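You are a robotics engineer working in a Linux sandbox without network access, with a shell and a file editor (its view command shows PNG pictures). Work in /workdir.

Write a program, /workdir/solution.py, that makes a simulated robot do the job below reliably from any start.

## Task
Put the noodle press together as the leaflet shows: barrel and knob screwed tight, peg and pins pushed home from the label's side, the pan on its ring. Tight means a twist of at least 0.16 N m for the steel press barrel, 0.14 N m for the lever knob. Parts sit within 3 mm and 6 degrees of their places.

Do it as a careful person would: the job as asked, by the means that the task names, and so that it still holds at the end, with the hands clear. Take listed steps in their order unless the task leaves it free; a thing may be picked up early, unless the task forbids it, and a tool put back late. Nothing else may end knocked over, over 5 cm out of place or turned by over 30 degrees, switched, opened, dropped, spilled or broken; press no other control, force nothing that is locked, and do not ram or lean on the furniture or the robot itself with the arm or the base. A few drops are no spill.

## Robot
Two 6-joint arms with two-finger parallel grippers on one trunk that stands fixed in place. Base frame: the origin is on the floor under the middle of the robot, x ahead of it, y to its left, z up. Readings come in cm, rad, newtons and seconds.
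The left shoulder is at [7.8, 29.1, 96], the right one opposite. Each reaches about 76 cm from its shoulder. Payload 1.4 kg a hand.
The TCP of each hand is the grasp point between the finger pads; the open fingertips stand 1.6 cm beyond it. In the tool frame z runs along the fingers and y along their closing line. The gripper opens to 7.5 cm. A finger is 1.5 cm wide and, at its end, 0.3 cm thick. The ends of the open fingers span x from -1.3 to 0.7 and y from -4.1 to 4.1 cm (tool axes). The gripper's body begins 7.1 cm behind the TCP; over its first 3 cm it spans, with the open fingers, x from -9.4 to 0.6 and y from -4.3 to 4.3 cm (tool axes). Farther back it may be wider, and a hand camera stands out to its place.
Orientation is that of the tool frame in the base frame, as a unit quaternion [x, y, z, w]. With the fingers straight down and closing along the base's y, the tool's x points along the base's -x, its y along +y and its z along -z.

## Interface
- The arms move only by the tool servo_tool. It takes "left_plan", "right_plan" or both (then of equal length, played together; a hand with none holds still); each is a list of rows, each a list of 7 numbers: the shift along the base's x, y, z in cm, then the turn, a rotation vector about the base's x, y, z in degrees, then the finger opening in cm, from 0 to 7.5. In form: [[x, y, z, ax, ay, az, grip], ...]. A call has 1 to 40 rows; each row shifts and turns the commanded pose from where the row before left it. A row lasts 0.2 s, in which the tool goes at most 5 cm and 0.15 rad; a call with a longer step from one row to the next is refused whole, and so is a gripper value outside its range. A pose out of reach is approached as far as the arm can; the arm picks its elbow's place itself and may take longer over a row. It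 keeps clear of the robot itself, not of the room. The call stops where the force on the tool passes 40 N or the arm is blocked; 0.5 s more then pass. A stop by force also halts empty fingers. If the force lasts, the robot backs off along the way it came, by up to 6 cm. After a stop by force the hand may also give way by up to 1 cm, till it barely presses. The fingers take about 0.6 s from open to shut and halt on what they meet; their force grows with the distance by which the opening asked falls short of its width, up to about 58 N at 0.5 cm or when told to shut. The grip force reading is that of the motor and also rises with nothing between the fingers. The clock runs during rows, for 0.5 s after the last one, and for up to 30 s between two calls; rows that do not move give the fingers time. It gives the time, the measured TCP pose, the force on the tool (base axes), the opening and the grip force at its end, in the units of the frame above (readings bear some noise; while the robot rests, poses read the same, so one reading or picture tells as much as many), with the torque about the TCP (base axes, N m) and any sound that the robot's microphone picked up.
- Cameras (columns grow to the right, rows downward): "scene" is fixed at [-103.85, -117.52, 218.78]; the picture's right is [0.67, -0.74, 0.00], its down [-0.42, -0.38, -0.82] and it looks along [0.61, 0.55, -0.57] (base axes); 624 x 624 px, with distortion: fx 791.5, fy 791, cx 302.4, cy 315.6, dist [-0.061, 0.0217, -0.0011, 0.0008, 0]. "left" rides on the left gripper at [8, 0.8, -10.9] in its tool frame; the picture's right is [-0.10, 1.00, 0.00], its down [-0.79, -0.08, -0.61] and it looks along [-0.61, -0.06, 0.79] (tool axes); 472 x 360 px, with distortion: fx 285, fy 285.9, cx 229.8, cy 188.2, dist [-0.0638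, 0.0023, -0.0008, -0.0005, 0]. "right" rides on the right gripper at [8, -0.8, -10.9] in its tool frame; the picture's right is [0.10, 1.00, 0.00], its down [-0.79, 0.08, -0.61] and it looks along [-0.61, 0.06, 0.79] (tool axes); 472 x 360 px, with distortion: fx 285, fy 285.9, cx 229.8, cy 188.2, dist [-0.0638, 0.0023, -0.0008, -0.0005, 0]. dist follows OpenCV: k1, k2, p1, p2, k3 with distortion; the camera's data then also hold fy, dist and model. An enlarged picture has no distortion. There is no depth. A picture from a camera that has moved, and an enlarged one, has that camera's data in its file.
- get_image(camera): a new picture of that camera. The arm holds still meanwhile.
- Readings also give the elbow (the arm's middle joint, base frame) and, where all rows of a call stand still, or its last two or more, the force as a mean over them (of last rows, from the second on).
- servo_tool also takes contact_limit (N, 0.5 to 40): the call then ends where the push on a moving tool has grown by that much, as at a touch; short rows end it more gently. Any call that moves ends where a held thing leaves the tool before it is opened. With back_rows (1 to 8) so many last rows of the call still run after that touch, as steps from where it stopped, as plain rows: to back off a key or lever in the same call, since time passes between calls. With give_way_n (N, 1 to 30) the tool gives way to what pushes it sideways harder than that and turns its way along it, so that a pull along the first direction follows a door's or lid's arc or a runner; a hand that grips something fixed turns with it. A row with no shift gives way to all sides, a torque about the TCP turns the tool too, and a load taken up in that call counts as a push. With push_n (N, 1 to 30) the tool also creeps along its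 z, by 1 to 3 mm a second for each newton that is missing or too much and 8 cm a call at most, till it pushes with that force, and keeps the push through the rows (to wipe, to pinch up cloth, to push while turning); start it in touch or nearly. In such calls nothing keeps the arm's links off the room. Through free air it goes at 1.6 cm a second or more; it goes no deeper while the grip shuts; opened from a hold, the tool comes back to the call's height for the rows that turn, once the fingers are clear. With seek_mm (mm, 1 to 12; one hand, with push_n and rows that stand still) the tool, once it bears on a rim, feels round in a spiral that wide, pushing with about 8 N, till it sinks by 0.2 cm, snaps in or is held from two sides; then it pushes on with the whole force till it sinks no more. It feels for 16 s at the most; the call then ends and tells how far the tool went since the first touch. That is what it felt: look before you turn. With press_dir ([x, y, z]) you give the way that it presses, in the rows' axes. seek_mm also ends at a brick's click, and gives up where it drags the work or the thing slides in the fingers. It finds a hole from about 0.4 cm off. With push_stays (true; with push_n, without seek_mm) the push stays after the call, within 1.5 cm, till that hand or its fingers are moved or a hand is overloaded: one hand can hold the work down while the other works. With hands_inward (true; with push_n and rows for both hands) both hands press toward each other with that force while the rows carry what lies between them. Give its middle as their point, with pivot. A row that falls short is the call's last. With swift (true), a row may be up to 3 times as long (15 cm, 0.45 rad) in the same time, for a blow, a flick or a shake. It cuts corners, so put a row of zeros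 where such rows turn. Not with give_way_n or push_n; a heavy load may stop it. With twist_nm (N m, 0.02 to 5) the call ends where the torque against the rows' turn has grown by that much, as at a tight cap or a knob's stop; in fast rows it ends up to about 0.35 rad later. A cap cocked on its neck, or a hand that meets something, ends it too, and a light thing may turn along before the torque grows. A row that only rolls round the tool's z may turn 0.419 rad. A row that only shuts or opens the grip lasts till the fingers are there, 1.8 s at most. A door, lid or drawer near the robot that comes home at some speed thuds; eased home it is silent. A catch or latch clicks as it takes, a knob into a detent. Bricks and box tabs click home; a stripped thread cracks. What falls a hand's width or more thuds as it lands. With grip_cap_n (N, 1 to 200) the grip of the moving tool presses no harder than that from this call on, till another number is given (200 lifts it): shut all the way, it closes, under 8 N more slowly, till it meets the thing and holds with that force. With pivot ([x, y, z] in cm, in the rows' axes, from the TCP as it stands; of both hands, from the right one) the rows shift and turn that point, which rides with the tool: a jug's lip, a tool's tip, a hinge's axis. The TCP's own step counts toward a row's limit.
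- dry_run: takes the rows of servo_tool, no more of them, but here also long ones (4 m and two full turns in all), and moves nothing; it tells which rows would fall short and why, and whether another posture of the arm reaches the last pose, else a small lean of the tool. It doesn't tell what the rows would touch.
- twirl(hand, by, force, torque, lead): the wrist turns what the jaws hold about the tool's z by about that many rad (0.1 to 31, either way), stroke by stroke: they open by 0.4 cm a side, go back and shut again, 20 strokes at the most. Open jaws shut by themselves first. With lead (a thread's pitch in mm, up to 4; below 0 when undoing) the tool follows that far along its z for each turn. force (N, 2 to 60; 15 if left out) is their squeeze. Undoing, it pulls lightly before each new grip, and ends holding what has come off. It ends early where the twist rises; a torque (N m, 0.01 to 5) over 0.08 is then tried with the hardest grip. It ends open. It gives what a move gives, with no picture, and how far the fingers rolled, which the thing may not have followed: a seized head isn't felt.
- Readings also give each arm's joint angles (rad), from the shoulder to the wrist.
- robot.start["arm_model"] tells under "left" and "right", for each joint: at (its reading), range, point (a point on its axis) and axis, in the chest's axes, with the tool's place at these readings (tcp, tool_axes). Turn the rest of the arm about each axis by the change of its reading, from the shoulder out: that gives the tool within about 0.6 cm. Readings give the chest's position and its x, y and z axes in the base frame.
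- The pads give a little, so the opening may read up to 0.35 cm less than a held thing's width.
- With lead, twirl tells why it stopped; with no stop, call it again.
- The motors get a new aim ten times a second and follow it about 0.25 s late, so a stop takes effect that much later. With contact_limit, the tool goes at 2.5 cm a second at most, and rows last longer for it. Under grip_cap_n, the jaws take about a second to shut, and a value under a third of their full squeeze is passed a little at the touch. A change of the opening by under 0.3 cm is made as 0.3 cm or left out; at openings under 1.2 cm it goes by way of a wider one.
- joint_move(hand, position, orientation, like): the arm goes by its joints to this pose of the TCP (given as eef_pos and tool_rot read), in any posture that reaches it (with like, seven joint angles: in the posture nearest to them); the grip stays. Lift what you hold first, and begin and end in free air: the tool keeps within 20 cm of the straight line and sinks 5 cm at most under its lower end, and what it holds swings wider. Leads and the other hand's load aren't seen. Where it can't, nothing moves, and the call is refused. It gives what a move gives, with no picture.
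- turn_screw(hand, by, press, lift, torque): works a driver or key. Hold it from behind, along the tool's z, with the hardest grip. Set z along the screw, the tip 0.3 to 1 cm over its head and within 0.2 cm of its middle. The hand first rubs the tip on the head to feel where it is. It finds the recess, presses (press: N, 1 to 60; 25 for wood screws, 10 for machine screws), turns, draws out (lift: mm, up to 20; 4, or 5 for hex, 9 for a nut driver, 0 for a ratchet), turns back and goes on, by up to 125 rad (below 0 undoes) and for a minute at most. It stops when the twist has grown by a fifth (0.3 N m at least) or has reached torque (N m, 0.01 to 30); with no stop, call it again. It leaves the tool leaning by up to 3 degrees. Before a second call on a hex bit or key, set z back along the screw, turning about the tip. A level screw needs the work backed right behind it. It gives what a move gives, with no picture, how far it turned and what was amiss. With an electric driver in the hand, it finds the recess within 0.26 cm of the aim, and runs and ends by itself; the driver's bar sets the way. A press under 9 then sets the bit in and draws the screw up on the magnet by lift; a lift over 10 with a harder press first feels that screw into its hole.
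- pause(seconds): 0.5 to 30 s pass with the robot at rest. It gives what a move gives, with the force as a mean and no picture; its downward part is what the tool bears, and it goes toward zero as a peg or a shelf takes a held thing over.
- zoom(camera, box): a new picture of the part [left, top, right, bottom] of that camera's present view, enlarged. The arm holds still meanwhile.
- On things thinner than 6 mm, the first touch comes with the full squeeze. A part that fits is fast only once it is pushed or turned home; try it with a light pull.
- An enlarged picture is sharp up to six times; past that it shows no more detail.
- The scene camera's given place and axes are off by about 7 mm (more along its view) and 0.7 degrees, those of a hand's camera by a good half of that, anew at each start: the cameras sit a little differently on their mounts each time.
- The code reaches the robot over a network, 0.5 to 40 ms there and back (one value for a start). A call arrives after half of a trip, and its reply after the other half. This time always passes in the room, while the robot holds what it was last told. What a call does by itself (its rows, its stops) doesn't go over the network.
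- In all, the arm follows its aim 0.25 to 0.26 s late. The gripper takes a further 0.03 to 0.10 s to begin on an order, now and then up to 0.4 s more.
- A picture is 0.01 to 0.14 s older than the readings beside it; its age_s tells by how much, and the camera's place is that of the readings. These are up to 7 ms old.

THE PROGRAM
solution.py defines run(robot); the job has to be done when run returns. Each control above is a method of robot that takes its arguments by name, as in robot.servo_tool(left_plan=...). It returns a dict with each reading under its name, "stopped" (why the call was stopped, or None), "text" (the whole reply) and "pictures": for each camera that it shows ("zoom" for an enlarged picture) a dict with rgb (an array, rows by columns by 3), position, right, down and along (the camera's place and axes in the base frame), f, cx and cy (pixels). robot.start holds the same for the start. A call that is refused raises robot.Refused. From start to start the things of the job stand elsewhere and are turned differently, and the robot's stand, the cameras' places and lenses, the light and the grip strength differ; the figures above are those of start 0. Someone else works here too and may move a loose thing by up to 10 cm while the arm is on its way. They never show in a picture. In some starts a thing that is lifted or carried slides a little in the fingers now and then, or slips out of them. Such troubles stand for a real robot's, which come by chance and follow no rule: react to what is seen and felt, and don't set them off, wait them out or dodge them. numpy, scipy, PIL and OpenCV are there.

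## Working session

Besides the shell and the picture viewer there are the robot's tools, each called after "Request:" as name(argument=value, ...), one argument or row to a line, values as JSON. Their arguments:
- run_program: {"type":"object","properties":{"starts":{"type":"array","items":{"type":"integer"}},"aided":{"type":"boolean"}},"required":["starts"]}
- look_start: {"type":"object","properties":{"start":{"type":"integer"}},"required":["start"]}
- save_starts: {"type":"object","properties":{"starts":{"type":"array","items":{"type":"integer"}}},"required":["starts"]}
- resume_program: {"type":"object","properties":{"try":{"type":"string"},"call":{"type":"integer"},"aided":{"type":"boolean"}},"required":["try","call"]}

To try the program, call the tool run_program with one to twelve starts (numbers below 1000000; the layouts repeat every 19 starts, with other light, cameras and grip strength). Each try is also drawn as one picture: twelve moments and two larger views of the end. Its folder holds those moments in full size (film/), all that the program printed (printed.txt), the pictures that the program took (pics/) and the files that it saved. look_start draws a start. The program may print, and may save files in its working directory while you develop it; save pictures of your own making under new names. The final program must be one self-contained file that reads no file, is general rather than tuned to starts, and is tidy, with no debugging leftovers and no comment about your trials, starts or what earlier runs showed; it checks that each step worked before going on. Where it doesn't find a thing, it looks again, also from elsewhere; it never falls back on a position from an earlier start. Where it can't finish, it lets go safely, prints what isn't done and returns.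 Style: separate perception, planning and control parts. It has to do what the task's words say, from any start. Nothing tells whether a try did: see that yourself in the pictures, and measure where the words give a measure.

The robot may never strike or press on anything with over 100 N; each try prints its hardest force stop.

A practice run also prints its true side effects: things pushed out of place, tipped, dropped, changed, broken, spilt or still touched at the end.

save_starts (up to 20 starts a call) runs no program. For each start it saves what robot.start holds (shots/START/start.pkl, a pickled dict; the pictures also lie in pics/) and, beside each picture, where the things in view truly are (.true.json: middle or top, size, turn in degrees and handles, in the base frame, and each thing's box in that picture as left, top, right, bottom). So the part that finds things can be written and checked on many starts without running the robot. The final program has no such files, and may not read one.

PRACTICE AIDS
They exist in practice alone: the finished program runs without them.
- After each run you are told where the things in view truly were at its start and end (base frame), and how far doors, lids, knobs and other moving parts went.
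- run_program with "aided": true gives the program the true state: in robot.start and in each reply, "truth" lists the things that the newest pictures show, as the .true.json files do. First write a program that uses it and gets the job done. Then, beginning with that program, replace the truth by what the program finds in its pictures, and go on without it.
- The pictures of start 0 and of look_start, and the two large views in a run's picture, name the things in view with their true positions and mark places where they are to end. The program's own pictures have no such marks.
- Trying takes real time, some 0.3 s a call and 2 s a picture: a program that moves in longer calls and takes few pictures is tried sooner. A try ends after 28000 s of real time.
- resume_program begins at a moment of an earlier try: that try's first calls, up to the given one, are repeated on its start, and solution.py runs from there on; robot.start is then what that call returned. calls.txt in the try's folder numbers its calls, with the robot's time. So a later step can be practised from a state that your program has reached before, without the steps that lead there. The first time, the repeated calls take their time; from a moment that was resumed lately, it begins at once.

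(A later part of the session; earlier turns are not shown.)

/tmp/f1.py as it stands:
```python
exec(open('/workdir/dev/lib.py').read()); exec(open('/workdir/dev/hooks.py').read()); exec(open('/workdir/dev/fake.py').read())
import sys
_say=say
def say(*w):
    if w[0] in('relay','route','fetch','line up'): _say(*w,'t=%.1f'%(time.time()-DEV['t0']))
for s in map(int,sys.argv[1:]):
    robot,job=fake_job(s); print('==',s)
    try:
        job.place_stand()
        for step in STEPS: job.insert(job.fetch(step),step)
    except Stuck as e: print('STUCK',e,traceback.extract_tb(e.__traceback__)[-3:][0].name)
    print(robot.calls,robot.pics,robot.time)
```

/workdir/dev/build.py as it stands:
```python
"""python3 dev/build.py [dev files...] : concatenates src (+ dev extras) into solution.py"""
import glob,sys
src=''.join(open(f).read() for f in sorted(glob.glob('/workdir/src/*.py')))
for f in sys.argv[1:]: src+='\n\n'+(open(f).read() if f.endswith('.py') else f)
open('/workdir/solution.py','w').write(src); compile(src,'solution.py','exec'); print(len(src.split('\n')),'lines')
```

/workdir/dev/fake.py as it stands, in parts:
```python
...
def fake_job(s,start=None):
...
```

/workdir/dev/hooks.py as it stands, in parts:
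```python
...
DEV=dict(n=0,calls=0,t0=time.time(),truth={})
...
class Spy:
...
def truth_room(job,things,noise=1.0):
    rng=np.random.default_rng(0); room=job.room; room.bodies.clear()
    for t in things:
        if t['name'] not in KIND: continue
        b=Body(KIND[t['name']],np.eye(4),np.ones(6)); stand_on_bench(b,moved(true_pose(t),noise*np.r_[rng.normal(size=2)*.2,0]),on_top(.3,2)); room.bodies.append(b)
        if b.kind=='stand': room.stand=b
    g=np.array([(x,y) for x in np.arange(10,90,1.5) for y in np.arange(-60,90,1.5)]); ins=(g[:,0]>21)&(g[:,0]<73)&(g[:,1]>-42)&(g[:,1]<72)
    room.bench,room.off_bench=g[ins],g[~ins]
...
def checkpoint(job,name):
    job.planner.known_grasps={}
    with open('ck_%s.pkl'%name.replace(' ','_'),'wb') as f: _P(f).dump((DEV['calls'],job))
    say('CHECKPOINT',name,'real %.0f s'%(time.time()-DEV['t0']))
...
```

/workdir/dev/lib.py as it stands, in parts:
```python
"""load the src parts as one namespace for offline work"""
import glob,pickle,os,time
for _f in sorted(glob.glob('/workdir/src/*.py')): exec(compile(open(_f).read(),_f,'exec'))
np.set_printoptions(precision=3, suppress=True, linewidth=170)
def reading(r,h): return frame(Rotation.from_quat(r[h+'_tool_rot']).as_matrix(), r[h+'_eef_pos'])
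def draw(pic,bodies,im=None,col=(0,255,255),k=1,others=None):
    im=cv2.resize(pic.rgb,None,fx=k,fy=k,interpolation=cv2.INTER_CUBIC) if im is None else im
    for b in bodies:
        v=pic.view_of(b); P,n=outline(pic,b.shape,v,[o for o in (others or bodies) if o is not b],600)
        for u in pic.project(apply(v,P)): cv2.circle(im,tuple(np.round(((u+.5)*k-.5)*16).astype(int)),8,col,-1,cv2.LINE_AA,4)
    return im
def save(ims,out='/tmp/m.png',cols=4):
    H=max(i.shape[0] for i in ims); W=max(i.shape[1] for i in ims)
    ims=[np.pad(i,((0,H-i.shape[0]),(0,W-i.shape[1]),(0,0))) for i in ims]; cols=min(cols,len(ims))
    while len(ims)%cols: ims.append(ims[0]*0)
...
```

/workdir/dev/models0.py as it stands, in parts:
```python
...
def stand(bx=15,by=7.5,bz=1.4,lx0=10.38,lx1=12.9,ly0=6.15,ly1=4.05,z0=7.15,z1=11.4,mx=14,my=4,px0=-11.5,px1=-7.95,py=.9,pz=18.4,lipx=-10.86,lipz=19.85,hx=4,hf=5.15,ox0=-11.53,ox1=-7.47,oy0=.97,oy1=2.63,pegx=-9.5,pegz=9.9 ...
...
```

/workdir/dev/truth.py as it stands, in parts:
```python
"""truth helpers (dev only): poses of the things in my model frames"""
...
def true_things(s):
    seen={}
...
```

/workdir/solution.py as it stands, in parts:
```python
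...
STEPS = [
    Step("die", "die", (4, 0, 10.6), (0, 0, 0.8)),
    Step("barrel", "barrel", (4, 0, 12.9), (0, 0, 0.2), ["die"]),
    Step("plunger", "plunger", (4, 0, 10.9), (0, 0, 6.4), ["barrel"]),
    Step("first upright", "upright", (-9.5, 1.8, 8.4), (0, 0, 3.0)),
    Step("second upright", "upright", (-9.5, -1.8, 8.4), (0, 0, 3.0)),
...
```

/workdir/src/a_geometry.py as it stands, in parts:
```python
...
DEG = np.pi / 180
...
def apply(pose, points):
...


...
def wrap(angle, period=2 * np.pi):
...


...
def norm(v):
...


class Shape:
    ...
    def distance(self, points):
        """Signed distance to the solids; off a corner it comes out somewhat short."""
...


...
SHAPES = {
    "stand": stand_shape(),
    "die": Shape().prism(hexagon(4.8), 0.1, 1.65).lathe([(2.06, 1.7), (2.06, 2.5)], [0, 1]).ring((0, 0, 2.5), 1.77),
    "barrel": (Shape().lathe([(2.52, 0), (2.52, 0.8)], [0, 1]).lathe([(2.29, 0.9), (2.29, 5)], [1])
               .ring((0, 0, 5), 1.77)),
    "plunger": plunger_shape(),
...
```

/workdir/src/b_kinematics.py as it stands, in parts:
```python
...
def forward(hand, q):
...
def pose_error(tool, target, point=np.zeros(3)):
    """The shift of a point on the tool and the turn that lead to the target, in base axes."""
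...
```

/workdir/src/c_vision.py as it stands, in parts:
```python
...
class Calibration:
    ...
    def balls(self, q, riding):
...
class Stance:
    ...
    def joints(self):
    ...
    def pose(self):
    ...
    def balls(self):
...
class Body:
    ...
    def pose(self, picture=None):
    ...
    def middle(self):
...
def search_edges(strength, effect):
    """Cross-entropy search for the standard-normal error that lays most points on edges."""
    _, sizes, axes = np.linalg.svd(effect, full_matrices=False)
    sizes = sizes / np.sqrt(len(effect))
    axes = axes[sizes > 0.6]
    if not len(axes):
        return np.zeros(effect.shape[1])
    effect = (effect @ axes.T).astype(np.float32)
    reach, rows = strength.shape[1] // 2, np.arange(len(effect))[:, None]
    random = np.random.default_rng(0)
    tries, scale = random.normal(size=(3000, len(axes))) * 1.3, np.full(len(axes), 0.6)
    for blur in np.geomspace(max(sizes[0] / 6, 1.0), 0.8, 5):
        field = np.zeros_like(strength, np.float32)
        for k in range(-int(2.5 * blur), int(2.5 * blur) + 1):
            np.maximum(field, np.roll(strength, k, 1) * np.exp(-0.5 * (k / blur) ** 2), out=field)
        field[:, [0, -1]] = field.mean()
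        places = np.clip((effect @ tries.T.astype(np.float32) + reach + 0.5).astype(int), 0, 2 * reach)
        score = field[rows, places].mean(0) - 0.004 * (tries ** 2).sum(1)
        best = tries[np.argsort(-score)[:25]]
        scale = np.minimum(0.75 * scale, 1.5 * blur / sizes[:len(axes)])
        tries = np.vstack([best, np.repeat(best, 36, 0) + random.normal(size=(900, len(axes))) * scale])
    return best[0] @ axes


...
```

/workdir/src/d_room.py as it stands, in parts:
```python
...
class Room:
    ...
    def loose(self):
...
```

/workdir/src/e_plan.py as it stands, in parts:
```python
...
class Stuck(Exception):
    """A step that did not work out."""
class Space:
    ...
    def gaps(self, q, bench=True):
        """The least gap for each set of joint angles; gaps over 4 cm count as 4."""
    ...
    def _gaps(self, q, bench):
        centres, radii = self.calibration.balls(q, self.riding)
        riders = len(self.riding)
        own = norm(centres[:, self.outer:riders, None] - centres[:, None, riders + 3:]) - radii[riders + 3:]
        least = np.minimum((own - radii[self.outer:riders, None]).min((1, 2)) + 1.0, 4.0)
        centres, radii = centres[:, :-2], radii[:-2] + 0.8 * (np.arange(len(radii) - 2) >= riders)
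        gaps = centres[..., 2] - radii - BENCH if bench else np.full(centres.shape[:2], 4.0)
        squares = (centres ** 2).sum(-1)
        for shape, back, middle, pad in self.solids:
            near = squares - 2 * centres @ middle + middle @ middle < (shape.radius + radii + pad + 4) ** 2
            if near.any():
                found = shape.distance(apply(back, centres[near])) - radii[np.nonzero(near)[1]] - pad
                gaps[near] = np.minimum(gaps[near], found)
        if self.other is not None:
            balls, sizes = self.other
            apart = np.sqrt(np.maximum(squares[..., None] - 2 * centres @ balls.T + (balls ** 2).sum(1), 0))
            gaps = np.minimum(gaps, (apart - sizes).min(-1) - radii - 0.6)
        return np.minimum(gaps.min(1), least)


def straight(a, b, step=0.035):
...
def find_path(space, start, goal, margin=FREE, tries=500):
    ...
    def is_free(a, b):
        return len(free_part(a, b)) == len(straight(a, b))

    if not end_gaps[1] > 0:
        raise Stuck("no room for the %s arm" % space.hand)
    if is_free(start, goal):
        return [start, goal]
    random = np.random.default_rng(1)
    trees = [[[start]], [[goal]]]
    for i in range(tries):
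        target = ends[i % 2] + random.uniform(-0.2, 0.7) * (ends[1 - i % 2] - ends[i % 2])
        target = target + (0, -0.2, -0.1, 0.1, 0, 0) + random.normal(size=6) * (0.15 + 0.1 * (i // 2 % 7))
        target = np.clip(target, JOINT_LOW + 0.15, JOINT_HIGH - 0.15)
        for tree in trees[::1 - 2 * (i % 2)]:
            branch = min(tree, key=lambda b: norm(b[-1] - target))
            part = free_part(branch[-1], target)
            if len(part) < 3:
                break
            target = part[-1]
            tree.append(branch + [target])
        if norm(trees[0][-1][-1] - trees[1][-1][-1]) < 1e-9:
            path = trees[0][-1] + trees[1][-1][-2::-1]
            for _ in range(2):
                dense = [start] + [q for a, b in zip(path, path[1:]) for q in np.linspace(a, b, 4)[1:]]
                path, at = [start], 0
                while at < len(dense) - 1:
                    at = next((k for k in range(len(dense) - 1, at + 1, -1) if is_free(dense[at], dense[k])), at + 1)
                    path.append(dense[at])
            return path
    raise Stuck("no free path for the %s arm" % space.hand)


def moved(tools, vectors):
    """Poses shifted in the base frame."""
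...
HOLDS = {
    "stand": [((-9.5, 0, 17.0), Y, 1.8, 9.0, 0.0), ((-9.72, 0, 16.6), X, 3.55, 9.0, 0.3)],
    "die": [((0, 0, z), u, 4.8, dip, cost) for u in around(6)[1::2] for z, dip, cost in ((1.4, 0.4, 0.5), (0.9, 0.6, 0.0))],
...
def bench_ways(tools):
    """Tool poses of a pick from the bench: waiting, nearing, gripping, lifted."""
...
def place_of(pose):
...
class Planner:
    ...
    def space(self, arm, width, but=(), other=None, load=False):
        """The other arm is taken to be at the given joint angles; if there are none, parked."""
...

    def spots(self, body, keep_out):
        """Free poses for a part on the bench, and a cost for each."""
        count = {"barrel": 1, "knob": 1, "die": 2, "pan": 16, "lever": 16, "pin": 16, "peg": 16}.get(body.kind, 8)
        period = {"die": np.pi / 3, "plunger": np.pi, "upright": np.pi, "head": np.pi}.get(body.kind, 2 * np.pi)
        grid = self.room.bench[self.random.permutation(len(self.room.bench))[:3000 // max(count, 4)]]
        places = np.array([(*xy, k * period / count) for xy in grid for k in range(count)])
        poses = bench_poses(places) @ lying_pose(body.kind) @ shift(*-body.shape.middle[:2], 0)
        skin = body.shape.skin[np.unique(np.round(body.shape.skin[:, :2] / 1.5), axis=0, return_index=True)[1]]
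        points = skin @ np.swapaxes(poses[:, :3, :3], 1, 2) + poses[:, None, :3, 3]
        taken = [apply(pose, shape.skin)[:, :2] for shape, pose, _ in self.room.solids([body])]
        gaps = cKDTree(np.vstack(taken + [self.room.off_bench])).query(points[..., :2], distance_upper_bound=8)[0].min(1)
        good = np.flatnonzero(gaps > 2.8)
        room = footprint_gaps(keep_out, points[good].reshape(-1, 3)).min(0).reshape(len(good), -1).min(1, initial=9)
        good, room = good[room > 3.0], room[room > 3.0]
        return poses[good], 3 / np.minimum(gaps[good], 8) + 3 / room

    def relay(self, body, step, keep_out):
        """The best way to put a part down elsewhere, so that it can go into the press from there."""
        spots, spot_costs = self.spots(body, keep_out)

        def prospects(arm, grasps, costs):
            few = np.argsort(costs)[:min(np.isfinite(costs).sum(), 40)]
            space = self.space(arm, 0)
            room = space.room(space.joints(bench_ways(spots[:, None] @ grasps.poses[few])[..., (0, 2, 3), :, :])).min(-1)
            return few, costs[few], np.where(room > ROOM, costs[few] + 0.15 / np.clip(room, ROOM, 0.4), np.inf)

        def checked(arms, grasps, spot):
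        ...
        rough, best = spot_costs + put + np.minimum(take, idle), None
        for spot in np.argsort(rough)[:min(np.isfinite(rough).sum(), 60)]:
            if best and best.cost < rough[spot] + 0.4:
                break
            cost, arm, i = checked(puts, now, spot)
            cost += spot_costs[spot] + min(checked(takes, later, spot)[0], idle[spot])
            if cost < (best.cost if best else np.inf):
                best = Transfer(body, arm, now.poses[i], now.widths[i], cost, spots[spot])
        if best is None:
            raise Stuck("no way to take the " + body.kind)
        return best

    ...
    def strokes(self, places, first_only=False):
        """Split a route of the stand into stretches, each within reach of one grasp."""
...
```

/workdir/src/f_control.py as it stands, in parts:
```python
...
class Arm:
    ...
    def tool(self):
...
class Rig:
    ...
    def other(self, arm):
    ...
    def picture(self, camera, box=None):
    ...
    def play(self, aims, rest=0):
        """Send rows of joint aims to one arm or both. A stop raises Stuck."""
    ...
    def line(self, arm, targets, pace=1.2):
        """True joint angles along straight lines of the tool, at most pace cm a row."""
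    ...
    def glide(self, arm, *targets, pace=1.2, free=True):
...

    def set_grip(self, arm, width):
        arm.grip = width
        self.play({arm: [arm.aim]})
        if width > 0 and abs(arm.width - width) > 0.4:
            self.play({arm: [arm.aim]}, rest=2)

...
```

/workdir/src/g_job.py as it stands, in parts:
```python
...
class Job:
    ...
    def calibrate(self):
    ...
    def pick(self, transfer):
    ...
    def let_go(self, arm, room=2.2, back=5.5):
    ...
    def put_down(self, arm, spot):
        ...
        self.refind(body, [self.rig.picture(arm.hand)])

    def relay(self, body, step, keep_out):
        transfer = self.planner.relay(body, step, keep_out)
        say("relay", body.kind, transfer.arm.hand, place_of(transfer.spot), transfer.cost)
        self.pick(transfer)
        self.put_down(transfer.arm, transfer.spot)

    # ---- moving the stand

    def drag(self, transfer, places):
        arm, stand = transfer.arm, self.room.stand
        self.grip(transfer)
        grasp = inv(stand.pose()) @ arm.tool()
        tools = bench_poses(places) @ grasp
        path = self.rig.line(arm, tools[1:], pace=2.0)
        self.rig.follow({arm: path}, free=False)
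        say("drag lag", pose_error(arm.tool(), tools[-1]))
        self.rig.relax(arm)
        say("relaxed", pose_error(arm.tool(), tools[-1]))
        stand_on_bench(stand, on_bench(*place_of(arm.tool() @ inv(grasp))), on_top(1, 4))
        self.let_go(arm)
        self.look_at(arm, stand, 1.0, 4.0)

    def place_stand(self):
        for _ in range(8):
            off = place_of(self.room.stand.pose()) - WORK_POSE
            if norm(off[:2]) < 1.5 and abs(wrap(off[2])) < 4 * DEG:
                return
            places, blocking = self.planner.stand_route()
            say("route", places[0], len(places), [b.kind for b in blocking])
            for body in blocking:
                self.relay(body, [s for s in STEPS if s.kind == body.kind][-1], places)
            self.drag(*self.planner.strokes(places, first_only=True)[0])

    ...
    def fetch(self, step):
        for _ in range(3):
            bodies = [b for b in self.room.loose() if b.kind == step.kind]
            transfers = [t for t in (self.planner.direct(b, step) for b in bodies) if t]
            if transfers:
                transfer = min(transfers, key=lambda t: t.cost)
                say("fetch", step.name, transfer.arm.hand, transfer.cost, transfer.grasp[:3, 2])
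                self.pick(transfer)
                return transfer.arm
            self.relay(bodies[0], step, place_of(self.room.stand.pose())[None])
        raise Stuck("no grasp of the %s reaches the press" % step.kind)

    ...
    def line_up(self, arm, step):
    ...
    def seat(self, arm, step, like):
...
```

```bash
cd /workdir && cat > dev/sub.py <<'EOF'
def sub(f,a,b,n=1):
    f=f if '/' in f else __import__('glob').glob('/workdir/src/%s*'%f)[0]
    s=open(f).read(); assert s.count(a)>=1,(f,a)
    if n==1: assert s.count(a)==1,(f,a,s.count(a))
    open(f,'w').write(s.replace(a,b))
def between(f,a,b,new):
    """replace from marker a up to (not including) marker b (None = end of file)"""
    f=f if '/' in f else __import__('glob').glob('/workdir/src/%s*'%f)[0]
    s=open(f).read(); assert s.count(a)==1,(f,a,s.count(a)); i=s.index(a); j=len(s) if b is None else s.index(b,i+1)
    open(f,'w').write(s[:i]+new+s[j:])
EOF
python3 - <<'EOF'
exec(open('/workdir/dev/sub.py').read())
sub('e','((-9.72, 0, 16.6), X, 3.55, 9.0, 0.3)','((-9.72, 0, 16.6), X, 3.55, 9.0, 1.5)')
sub('e','''    def spots(self, body, keep_out):''','''    def blockers(self, body):
        """The loose parts that lie in the way of the best grasp of a part."""
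        grasps = self.grasps(body.kind, body.pose())
        near = [b for b in self.room.loose() if b is not body and norm(b.middle() - body.middle()) < 18 + b.shape.radius]
        ways, options = bench_ways(body.pose() @ grasps.poses), []
        for arm in self.arms.values():
            costs = grasps.costs + self.costs(arm, ways, grasps.widths, [body] + near)
            few = np.argsort(costs)[:min(np.isfinite(costs).sum(), 60)]
            hits = {b: np.isinf(self.costs(arm, ways[few], grasps.widths[few], [body] + [o for o in near if o is not b]))
                    for b in near}
            for k, i in enumerate(few):
                blocking = [b for b in near if hits[b][k]]
                options.append((costs[i] + 3 * len(blocking), blocking))
        return min(options, key=lambda o: o[0], default=(0, []))[1]

    def spots(self, body, keep_out, shunned):''')
sub('e','''        good, room = good[room > 3.0], room[room > 3.0]
''','''        for other in shunned:
            room[norm(points[good, :, :2] - other.middle()[:2]).min(1, initial=99) < 12] = 0
        good, room = good[room > 3.0], room[room > 3.0]
''')
sub('e','def relay(self, body, step, keep_out):','def relay(self, body, step, keep_out, shunned=()):')
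sub('e','self.spots(body, keep_out)','self.spots(body, keep_out, shunned)')
sub('e','''        if best is None:
            raise Stuck("no way to take the " + body.kind)
        return best''','''        return best''')
sub('f','''    def set_grip(self''','''    def urge(self, arm, target):
        """Lead the aims on by as much as the arm lags behind a target that something holds it back from."""
        lag = self.line(arm, [target], pace=0.5) - arm.joints()
        self.play({arm: arm.aim + lag}, rest=1)

    def set_grip(self''')
between('g','    def relay(self','    # ---- moving the stand','''    def next_step(self, body):
        return next(s for s in STEPS if s.kind == body.kind and s.name not in self.room.seated)

    def relay(self, body, keep_out, waiting=()):
        """Put a part elsewhere on the bench; if others hem it in, move one of them instead."""
        transfer = self.planner.relay(body, self.next_step(body), keep_out, waiting)
        if transfer is None:
            blockers = [b for b in self.planner.blockers(body) if b not in waiting]
            if not blockers:
                raise Stuck("no way to take the " + body.kind)
            return self.relay(blockers[0], keep_out, (*waiting, body))
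        say("relay", body.kind, transfer.arm.hand, place_of(transfer.spot), transfer.cost)
        self.pick(transfer)
        self.put_down(transfer.arm, transfer.spot)

''')
sub('g','''        say("drag lag", pose_error(arm.tool(), tools[-1]))
''','''        for _ in range(2):
            say("drag lag", pose_error(arm.tool(), tools[-1]))
            self.rig.urge(arm, tools[-1])
''')
sub('g','''            for body in blocking:
                self.relay(body, [s for s in STEPS if s.kind == body.kind][-1], places)
            self.drag(*self.planner.strokes(places, first_only=True)[0])''','''            if blocking:
                self.relay(blocking[0], places)
            else:
                self.drag(*self.planner.strokes(places, first_only=True)[0])''')
sub('g','for _ in range(8):\n            off','for _ in range(16):\n            off')
sub('g','< 1.5 and abs(wrap(off[2])) < 4 * DEG','< 2.0 and abs(wrap(off[2])) < 6 * DEG')
sub('g','self.relay(bodies[0], step, place_of','self.relay(bodies[0], place_of')
sub('g','for _ in range(3):\n            bodies','for _ in range(5):\n            bodies')
EOF
(time python3 /tmp/f1.py 0) 2>&1 | tail -50
```

```text
== 0
[0] route [52.9  15.2  -1.52] 20 ['plunger', 'upright', 'lever', 'peg'] t=0.4
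[0] relay plunger left [32.5  60.    2.75] 3.14 t=0.7
[0] route [52.9  15.2  -1.52] 21 ['upright', 'lever', 'peg'] t=1.2
[0] relay upright left [32.5  51.    2.75] 3.08 t=1.4
[0] route [52.9  15.2  -1.52] 20 ['lever', 'peg'] t=2.0
[0] relay lever right [ 41.5  -18.     1.57] 6.03 t=2.1
STUCK no free path for the right arm go
30 7 59.199999999999996

real	0m7.559s
user	0m7.728s
sys	0m0.120s
```

```bash
cd /workdir && cat > /tmp/f2.py <<'EOF'
exec(open('/workdir/dev/lib.py').read()); exec(open('/workdir/dev/hooks.py').read()); exec(open('/workdir/dev/fake.py').read())
import sys
robot,job=fake_job(0)
try: job.place_stand()
except Stuck as e:
    tb=e.__traceback__
    while tb.tb_next: tb=tb.tb_next
    L=tb.tb_frame.f_locals; sp=L['space']; print(L['ends'],L['end_gaps'],L['end_room'],len(L['trees'][0]),len(L['trees'][1]))
    print(forward('right',L['ends'])); print([a.held for a in job.arms.values()])
    q=straight(*L['ends']); print(sp.gaps(q))
EOF
python3 /tmp/f2.py 2>&1 | tail -22
```

```text
[0] refind upright 0.9 100 [0. 0. 0.]
[0] grip upright left 1.6 [ 0.02  0.    0.07 -0.   -0.   -0.  ]
[0] in hand (0.9, 100) [0. 0. 0. 0. 0. 0.]
[0] refind upright 0.9 100 [0. 0. 0.]
[0] route [52.9  15.2  -1.52] 20 ['lever', 'peg']
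[0] relay lever right [ 41.5  -18.     1.57] 6.03
[0] refind lever 0.9 100 [0. 0. 0.]
[0] grip lever right 1.8 [-0.   -0.04  0.08 -0.   -0.    0.  ]
[[ 1.15  1.15  0.89  0.46  1.27 -0.37]
 [ 0.03  0.55  1.95  0.62  0.87 -1.53]] [1.34 3.25] [0.03 0.03] 37 181
[[[  0.04  -1.    -0.03  28.23]
  [ -0.76  -0.05   0.65  27.63]
  [ -0.65  -0.    -0.76  79.73]
  [  0.     0.     0.     1.  ]]

 [[ -0.    -1.    -0.    41.5 ]
  [ -0.77   0.     0.64 -21.57]
  [ -0.64   0.    -0.77  79.56]
  [  0.     0.     0.     1.  ]]]
[None, <__main__.Body object at 0x7f0161b55260>]
[ 1.49  1.21  0.91  0.6   0.28  0.17  0.37  0.57  0.76  0.96  1.15  1.34  1.39  0.81  0.28 -0.17 -0.54  0.12  0.11  0.06 -0.03 -0.04  0.04  0.13  0.24  0.36  0.25  0.14  0.02 -0.09 -0.21 -0.09  1.12
  2.66  3.4 ]
```

```bash
cd /workdir && python3 - <<'EOF'
exec(open('/workdir/dev/sub.py').read())
sub('e','''    trees = [[[start]], [[goal]]]
''','''    trees = [[[start]], [[goal]]]
    for tree, end in zip(trees, ends):
        tool = space.calibration.forward(end)
        for way in (Z, -tool[:3, 2], (Z - tool[:3, 2]) / 2):
            branch = [end]
            for q in space.joints(np.array([moved(tool, d * way) for d in (3, 6, 10, 14, 18)])):
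                if np.isnan(q).any() or not is_free(branch[-1], q):
                    break
                branch = branch + [q]
                tree.append(branch)
''')
sub('e','''        target = ends[i % 2] + random.uniform(-0.2, 0.7) * (ends[1 - i % 2] - ends[i % 2])
''','''        near, far = (tree[random.integers(len(tree))][-1] for tree in trees[::1 - 2 * (i % 2)])
        target = near + random.uniform(-0.2, 0.6) * (far - near)
''')
sub('e','''(0.15 + 0.1 * (i // 2 % 7))''','''(0.08 + 0.08 * (i // 2 % 7))''')
sub('e','''        if norm(trees[0][-1][-1] - trees[1][-1][-1]) < 1e-9:''','''        if i and norm(trees[0][-1][-1] - trees[1][-1][-1]) < 1e-9:''')
sub('e','if i and norm','if norm')
EOF
(time python3 /tmp/f1.py 0) 2>&1 | tail -50
```

```text
== 0
[0] route [52.9  15.2  -1.52] 20 ['plunger', 'upright', 'lever', 'peg'] t=0.4
[0] relay plunger left [32.5  60.    2.75] 3.14 t=0.7
[0] route [52.9  15.2  -1.52] 21 ['upright', 'lever', 'peg'] t=1.3
[0] relay upright left [32.5  51.    2.75] 3.08 t=1.4
[0] route [52.9  15.2  -1.52] 20 ['lever', 'peg'] t=2.1
[0] relay lever right [ 41.5  -18.     1.57] 6.03 t=2.2
STUCK no free path for the right arm go
30 7 58.99999999999999

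real	0m7.610s
user	0m7.816s
sys	0m0.104s
```

```bash
cd /workdir && cat >> /tmp/f2.py <<'EOF'
    print([len(t) for t in L['trees']]); print(np.array([b[-1] for b in L['trees'][0]])[:30]); print(sp.gaps(np.array([b[-1] for b in L['trees'][0]])))
    q0=L['start']; tool=forward('right',q0)
    for d in (0,3,6,10,14):
        q=sp.joints(moved(tool,d*Z)); c,r=sp.calibration.balls(q,sp.riding); print(d,q,sp.gaps(q))
        for sh,back,m,pad in sp.solids:
            g=sh.distance(apply(back,c[:-2]))-r[:-2]-pad
            if g.min()<3: print('   ',[k for k,v in SHAPES.items() if v is sh],g.min().round(2),g.argmin(),len(sp.riding),c[g.argmin()])
        print('    other',(norm(c[:,None]-sp.other[0])-sp.other[1]-r[:,None]).min())
EOF
python3 /tmp/f2.py 2>&1 | tail -62 | cut -c1-180
```

```text
[0] refind upright 0.9 100 [0. 0. 0.]
[0] route [52.9  15.2  -1.52] 20 ['lever', 'peg']
[0] relay lever right [ 41.5  -18.     1.57] 6.03
[0] refind lever 0.9 100 [0. 0. 0.]
[0] grip lever right 1.8 [-0.   -0.04  0.08 -0.   -0.    0.  ]
[[ 1.15  1.15  0.89  0.46  1.27 -0.37]
 [ 0.03  0.55  1.95  0.62  0.87 -1.53]] [1.34 3.25] [0.03 0.03] 27 222
[[[  0.04  -1.    -0.03  28.23]
  [ -0.76  -0.05   0.65  27.63]
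  [ -0.65  -0.    -0.76  79.73]
  [  0.     0.     0.     1.  ]]

 [[  0.    -1.    -0.    41.5 ]
  [ -0.77  -0.     0.64 -21.57]
  [ -0.64   0.    -0.77  79.56]
  [  0.     0.     0.     1.  ]]]
[None, <__main__.Body object at 0x7f967644d480>]
[ 1.49  1.21  0.91  0.6   0.28  0.17  0.37  0.57  0.76  0.96  1.15  1.34  1.39  0.81  0.28 -0.17 -0.54  0.12  0.11  0.06 -0.03 -0.04  0.04  0.13  0.24  0.36  0.25  0.14  0.02 -0.09
  2.66  3.4 ]
[27, 222]
[[ 1.15  1.15  0.89  0.46  1.27 -0.37]
 [ 1.15  1.11  0.84  0.54  1.27 -0.37]
 [ 1.15  1.09  0.76  0.64  1.27 -0.37]
 [ 1.15  1.11  0.57  0.82  1.27 -0.37]
 [ 1.2   1.14  0.54  0.83  1.2  -0.31]
 [ 1.25  1.11  0.53  0.8   1.27 -0.2 ]
 [ 1.25  1.02  0.78  0.65  1.24 -0.41]
 [ 1.16  1.18  0.64  0.95  1.24 -0.5 ]
 [ 1.12  1.13  0.66  0.98  1.23 -0.57]
 [ 1.22  1.04  0.56  0.79  1.3  -0.14]
 [ 1.15  1.17  0.92  0.44  1.2  -0.42]
 [ 1.15  1.09  0.86  0.55  1.34 -0.42]
 [ 1.14  1.15  0.9   0.48  1.36 -0.24]
 [ 1.24  1.04  0.54  0.81  1.19 -0.32]
 [ 1.28  1.07  0.67  0.41  1.4  -0.51]
 [ 1.21  1.13  0.63  1.05  1.26 -0.42]
 [ 1.17  1.19  0.81  0.38  1.42 -0.16]
 [ 1.15  1.14  0.57  1.05  1.15 -0.7 ]
 [ 1.11  1.15  0.8   0.51  1.17 -0.4 ]
 [ 1.27  1.15  0.57  0.76  1.33 -0.39]
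 [ 1.1   1.21  0.54  1.04  1.11 -0.76]
 [ 1.09  1.18  0.6   1.02  1.04 -0.79]
 [ 1.15  1.13  0.53  1.02  1.22 -0.73]
 [ 1.19  1.07  0.61  1.11  1.28 -0.43]
 [ 1.16  1.09  0.73  1.02  1.21 -0.59]
 [ 1.21  1.12  0.54  0.86  1.31 -0.04]
 [ 1.14  1.11  0.92  0.52  1.34 -0.18]]
[1.49 1.31 1.2  1.3  1.75 1.78 1.3  1.72 1.26 1.27 1.6  1.23 1.45 1.35 1.21 1.36 1.22 1.22 1.25 1.57 1.5  1.25 1.43 1.33 1.26 1.69 1.25]
0 [ 1.15  1.15  0.89  0.46  1.27 -0.37] 1.4941927615937276
    [] 2.29 212 202 [ 11.76 -17.21 101.43]
    other 11.920934061405065
3 [ 1.15  1.11  0.84  0.54  1.27 -0.37] 1.3107101291256038
    [] 2.11 212 202 [ 11.67 -17.39 101.86]
    other 11.209167573703686
6 [ 1.15  1.09  0.76  0.64  1.27 -0.37] 1.2048792093554548
    [] 2.0 212 202 [ 11.63 -17.5  102.09]
    other 10.992784147318178
10 [ 1.15  1.11  0.57  0.82  1.27 -0.37] 1.2998923359044925
    [] 2.1 212 202 [ 11.67 -17.4  101.88]
    other 11.160524294347686
14 [ 1.15   nan   nan   nan  1.27 -0.37] nan
    other nan
```

```bash
cd /workdir && python3 - <<'EOF'
exec(open('/workdir/dev/sub.py').read())
sub('e','centres, radii = centres[:, :-2], radii[:-2] + 0.8 * (np.arange(len(radii) - 2) >= riders)','centres, radii = centres[:, :-3], radii[:-3] + 0.8 * (np.arange(len(radii) - 3) >= riders)')
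EOF
(time python3 /tmp/f1.py 0) 2>&1 | tail -50
```

```text
== 0
[0] route [52.9  15.2  -1.52] 20 ['plunger', 'upright', 'lever', 'peg'] t=0.4
[0] relay plunger left [32.5  60.    2.75] 3.12 t=0.7
[0] route [52.9  15.2  -1.52] 21 ['upright', 'lever', 'peg'] t=1.3
[0] relay upright left [32.5  51.    2.75] 3.08 t=1.4
[0] route [52.9  15.2  -1.52] 20 ['lever', 'peg'] t=2.1
[0] relay lever right [ 41.5  -18.     1.57] 5.39 t=2.2
[0] route [52.9  15.2  -1.52] 20 ['peg'] t=3.0
[0] relay peg right [26.5  -9.45  0.  ] 4.59 t=3.1
[0] route [52.9  15.2  -1.52] 21 [] t=3.7
[0] fetch die left 2.18 [ 0.25  0.43 -0.87] t=3.8
[0] line up die 1.09 t=3.9
[0] fetch barrel left 1.16 [ 0.  0. -1.] t=4.6
[0] line up barrel 0.64 t=4.7
[0] fetch plunger left 1.61 [-0.5   0.   -0.87] t=5.3
[0] line up plunger 0.86 t=5.4
[0] fetch first upright left 1.24 [-0.5   0.   -0.87] t=6.1
[0] line up first upright 0.69 t=6.2
[0] relay upright right [53.5  6.   0. ] 3.68 t=6.7
[0] fetch second upright left 1.82 [ 0.5   0.   -0.87] t=7.0
[0] line up second upright 0.96 t=7.1
[0] fetch peg left 2.09 [ 0.  0. -1.] t=7.4
[0] line up peg 1.56 t=7.5
[0] fetch lever left 2.46 [-0.64  0.   -0.77] t=8.0
[0] line up lever 1.01 t=8.2
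[0] relay pin right [25.   -1.89  0.  ] 4.05 t=8.6
[0] fetch pivot pin left 1.88 [ 0.  0. -1.] t=8.7
[0] line up pivot pin 1.34 t=8.9
[0] relay pin right [49.72  7.75  2.75] 4.61 t=9.4
[0] fetch fork pin left 2.59 [ 0.  0. -1.] t=9.5
[0] line up fork pin 2.09 t=9.8
[0] relay head left [35.5  42.    0.79] 4.27 t=10.7
[0] fetch head block left 2.15 [ 0.   -0.77 -0.64] t=11.3
[0] line up head block 1.44 t=11.5
[0] relay knob right [41.5  4.5  0. ] 4.66 t=12.0
[0] fetch knob left 2.28 [ 0.  0. -1.] t=12.4
[0] line up knob 1.73 t=12.7
[0] relay pan left [45.47 51.53 -2.36] 2.94 t=13.5
[0] fetch pan left 1.21 [ 0.    0.64 -0.77] t=13.7
[0] line up pan 0.61 t=13.8
309 92 698.4999999999997

real	0m14.762s
user	0m15.358s
sys	0m1.351s
```

```bash
cd /workdir && cat >> dev/hooks.py <<'EOF'
def snap(job,name,cams=('left','right')):
    ims=[job.rig.picture(c) for c in cams]
    cv2.imwrite('snap_%04d_%s.jpg'%(DEV['calls'],name.replace(' ','_')),np.hstack([p.rgb for p in ims])[...,::-1],[1,92])
def in_stand(job,v): return job.room.stand.pose()[:3,:3].T@v
def log_push(job,arm,goal,inward,depths,tip=np.zeros(3)):
    for d in depths:
        job.rig.glide(arm,moved(goal,d*inward),pace=0.4,free=False)
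        e=pose_error(goal,arm.tool(),tip); say('aim %+.1f'%d,'at',in_stand(job,e[:3]),'deg',in_stand(job,e[3:])/DEG,'F',in_stand(job,arm.force),'w',arm.width)
EOF
cat > dev/exp1.py <<'EOF'
def run(robot):
    robot=Spy(robot); job=Job(robot); truth_room(job,true_things(0))
    try:
        job.calibrate()
        for h,a in job.arms.items(): c=a.calibration; say(h,c.offsets.value/DEG,c.footing.value[:3],c.footing.value[3:]/DEG,c.mount.value[:3],c.mount.value[3:]/DEG)
        say([(b.kind,place_of(b.pose()).round(2)) for b in job.room.bodies])
        checkpoint(job,'cal')
        job.place_stand(); checkpoint(job,'stand')
        step=STEPS[0]; arm=job.fetch(step); goal,inward,like=job.line_up(arm,step)
        log_push(job,arm,goal,inward,[-.8,-.4,0,.4,.8]); snap(job,'in')
        job.seat(arm,step,like); job.let_go(arm,0.9,4.0); snap(job,'out'); checkpoint(job,'die')
        step=STEPS[1]; arm=job.fetch(step); goal,inward,like=job.line_up(arm,step); job.x=goal,inward,like; checkpoint(job,'barrel')
        log_push(job,arm,goal,inward,[-.2,.2,.6,1.0]); snap(job,'in')
    except Exception: traceback.print_exc(file=__import__('sys').stdout)
EOF
python3 dev/build.py dev/hooks.py dev/exp1.py
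```

```text
1887 lines
```

Request:
run_program(
  starts=[0],
)

```text
start 0: the program ran to its end; ended at 245 s after 116 calls; force stops 0; side effects: none; picture: runs/015_start0/film.png
truly, at the start (base frame, cm): noodle press stand middle [52.9, 15.2, 83.9], turned -87.0 degrees; brass noodle die middle [61.3, 42.9, 75.2], turned -36.0 degrees; forked plunger middle [52.4, 40.0, 79.0], turned 163.0 degrees; press upright middle [55.1, -18.6, 82.5], turned 0.0 degrees; press upright middle [36.4, 24.6, 82.5], turned -130.0 degrees; head block middle [34.7, 3.2, 74.9], turned -87.0 degrees; press lever middle [28.0, 31.1, 75.3], turned 93.0 degrees; long wooden peg middle [29.9, 10.4, 74.6], turned -104.0 degrees; red-headed steel pin middle [30.4, -24.8, 74.6], turned -137.0 degrees; red-headed steel pin middle [56.5, -25.8, 74.6], turned 82.0 degrees; small noodle pan middle [44.7, 57.0, 76.0], turned -162.0 degrees; steel press barrel middle [38.3, 40.7, 76.5], turned 119.0 degrees; lever knob middle [63.6, -7.6, 75.7], turned -87.0 degrees; pin rest middle [34.5, -10.0, 75.0], turned -90.0 degrees; slotted block middle [52.0, -7.0, 75.3], turned -90.0 degrees
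truly, at the end (base frame, cm): noodle press stand middle [51.4, 24.0, 83.9], turned -153.0 degrees; brass noodle die middle [61.3, 42.9, 75.2], turned -36.0 degrees; forked plunger middle [29.8, 58.5, 79.0], turned 157.0 degrees; press upright middle [55.1, -18.6, 82.5], turned 0.0 degrees; press upright middle [34.2, 50.9, 82.5], turned 157.0 degrees; head block middle [34.7, 3.2, 74.9], turned -87.0 degrees; press lever middle [57.1, 48.1, 75.3], turned -158.0 degrees; red-headed steel pin middle [30.4, -24.8, 74.6], turned -137.0 degrees; red-headed steel pin middle [56.5, -25.8, 74.6], turned 82.0 degrees; small noodle pan middle [44.7, 57.0, 76.0], turned -162.0 degrees; steel press barrel middle [38.3, 40.7, 76.5], turned 119.0 degrees; lever knob middle [63.6, -7.6, 75.7], turned -87.0 degrees; noodle press leaflet middle [80.0, 12.8, 87.3], turned -93.0 degrees; slotted block middle [52.0, -7.0, 75.3], turned -90.0 degrees
'peg']
[34] relay plunger left [29.5  58.5   2.75] 3.16
[36] refind plunger 0.66 206 [-0.18 -0.12 -0.01]
[40] grip plunger left 3.45 [-0.01  0.1  -0.01  0.    0.01 -0.  ]
[43] in hand (0.6533146469698602, 246) [-0.03  0.01  0.07 -0.01 -0.01  0.  ]
[49] refind plunger 0.68 207 [-0.1   0.15 -0.01]
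[49] route [52.7  15.11 -1.53] 21 ['upright', 'lever', 'peg']
[49] relay upright left [34.   51.    2.75] 3.19
[52] refind upright 0.8 185 [-0.04 -0.05  0.  ]
[55] grip upright left 1.56 [-0.07  0.08 -0.02 -0.    0.    0.  ]
[58] in hand (0.7308678936292282, 172) [ 0.06  0.04 -0.1  -0.01 -0.01  0.01]
[64] refind upright 0.79 241 [-0.05  0.02  0.  ]
[64] route [52.7  15.11 -1.53] 20 ['lever', 'peg']
[64] relay lever left [56.5  48.   -2.75] 4.69
[66] refind lever 0.77 159 [-0.07  0.07  0.  ]
[72] grip lever left 1.74 [-0.16  0.07 -0.11 -0.    0.01 -0.01]
[75] in hand (0.8130130930317079, 144) [-0.01 -0.02 -0.24 -0.   -0.    0.  ]
[82] refind lever 0.82 182 [-0.14  0.02 -0.  ]
[82] route [52.7  15.11 -1.53] 20 ['peg']
[82] relay peg left [25.   31.05  0.  ] 5.16
[84] refind peg 0.73 111 [-0.23 -0.09 -0.  ]
[88] grip peg left 1.47 [ 0.09 -0.05  0.04 -0.01  0.01  0.  ]
[91] in hand (0.7571150719418689, 75) [ 0.02 -0.02 -0.04  0.    0.05  0.  ]
[99] refind peg 0.71 110 [-0.29 -0.03  0.01]
[99] route [52.7  15.11 -1.53] 20 []
[101] refind stand 0.59 318 [0.19 0.21 0.  ]
[105] grip stand left 3.59 [-0.01  0.14  0.15  0.01  0.    0.  ]
[106] drag lag [-1.29  0.28  0.42  0.04  0.03 -0.12]
[107] drag lag [-0.36  1.21  0.38  0.04  0.01  0.04]
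[109] relaxed [-0.08  0.86  0.48  0.01  0.01  0.06]
[114] refind stand 0.61 367 [ 2.8  -0.82  0.18]
[114] route [44.8  22.61 -2.67] 6 []
[116] refind stand 0.31 310 [ 1.3  -1.12  0.01]
[116] refind stand 0.31 311 [ 1.32 -1.13  0.01]
Traceback (most recent call last):
  File "solution.py", line 1880, in run
    job.place_stand(); checkpoint(job,'stand')
    ~~~~~~~~~~~~~~~^^
  File "solution.py", line 1734, in place_stand
    self.drag(*self.planner.strokes(places, first_only=True)[0])
    ~~~~~~~~~^^^^^^^^^^^^^^^^^^^^^^^^^^^^^^^^^^^^^^^^^^^^^^^^^^^
  File "solution.py", line 1710, in drag
    self.grip(transfer)
    ~~~~~~~~~^^^^^^^^^^
  File "solution.py", line 1651, in grip
    if self.refind(body, [self.rig.picture(arm.hand)]) > 1.5:
       ~~~~~~~~~~~^^^^^^^^^^^^^^^^^^^^^^^^^^^^^^^^^^^^
  File "solution.py", line 1637, in refind
    raise Stuck("the %s is not where it was" % body.kind)
<run_path>.Stuck: the stand is not where it was
```

```bash
cd /workdir/runs/015_start0 && head -22 printed.txt | tail -6 | cut -c1-700; python3 -c "
import cv2,numpy as np,glob
f=sorted(glob.glob('fit_01*stand*')); print(f)
cv2.imwrite('/tmp/m.png',np.hstack([cv2.imread(x) for x in f]))"; sed -n 100,116p calls.txt | cut -c1-200
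```

```text
[34] left [-0.59  0.22 -0.1   3.51 -1.49 -0.24] [ 1.27  0.02 -0.19] [-0.08 -0.56  0.  ] [-0.26  0.17  0.04] [-0.22  0.06  0.11]
[34] right [ 0.56 -0.06 -1.33  5.23  1.4  -0.17] [ 1.13 -0.23 -0.32] [ 0.36 -0.23  0.  ] [-0.12 -0.38 -0.36] [-0.03 -0.16 -0.11]
[34] [('stand', array([52.7 , 15.11, -1.53])), ('die', array([61.24, 42.76, -0.66])), ('plunger', array([52.2 , 40.07,  2.86])), ('upright', array([ 54.71, -17.09,   0.  ])), ('upright', array([36.18, 24.52, -2.27])), ('head', array([34.38,  3.07, -1.52])), ('lever', array([27.76, 31.06,  1.63])), ('peg', array([26.43, 11.1 , -1.81])), ('pin', array([ 29.06, -23.48,  -2.37])), ('pin', array([ 57.99, -26.14,   1.42])), ('pan', array([45.88, 53.74, -2.77])), ('barrel', array([38.09, 40.63,  2.08])), ('knob', array([63.33, -7.77, -1.52])), ('rest', array([ 34.2 , -10.08,  -1.57])), ('block', array([51.69, -7.16, -1.58]))]
[34] CHECKPOINT cal real 84 s
[34] route [52.7  15.11 -1.53] 19 ['plunger', 'upright', 'lever', 'peg']
[34] relay plunger left [29.5  58.5   2.75] 3.16
['fit_0101_stand.jpg', 'fit_0114_stand.jpg', 'fit_0116_stand.jpg']
100 214.8 s servo_tool
101 214.8 s get_image
102 216.4 s servo_tool
103 218.1 s servo_tool
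104 219.0 s servo_tool
105 220.4 s servo_tool
106 228.4 s servo_tool
107 230.3 s servo_tool
108 231.8 s servo_tool
109 232.9 s servo_tool
110 233.8 s servo_tool
111 234.7 s servo_tool
112 236.8 s servo_tool
113 239.8 s servo_tool
114 239.8 s get_image
115 244.8 s servo_tool
116 244.8 s get_image
```

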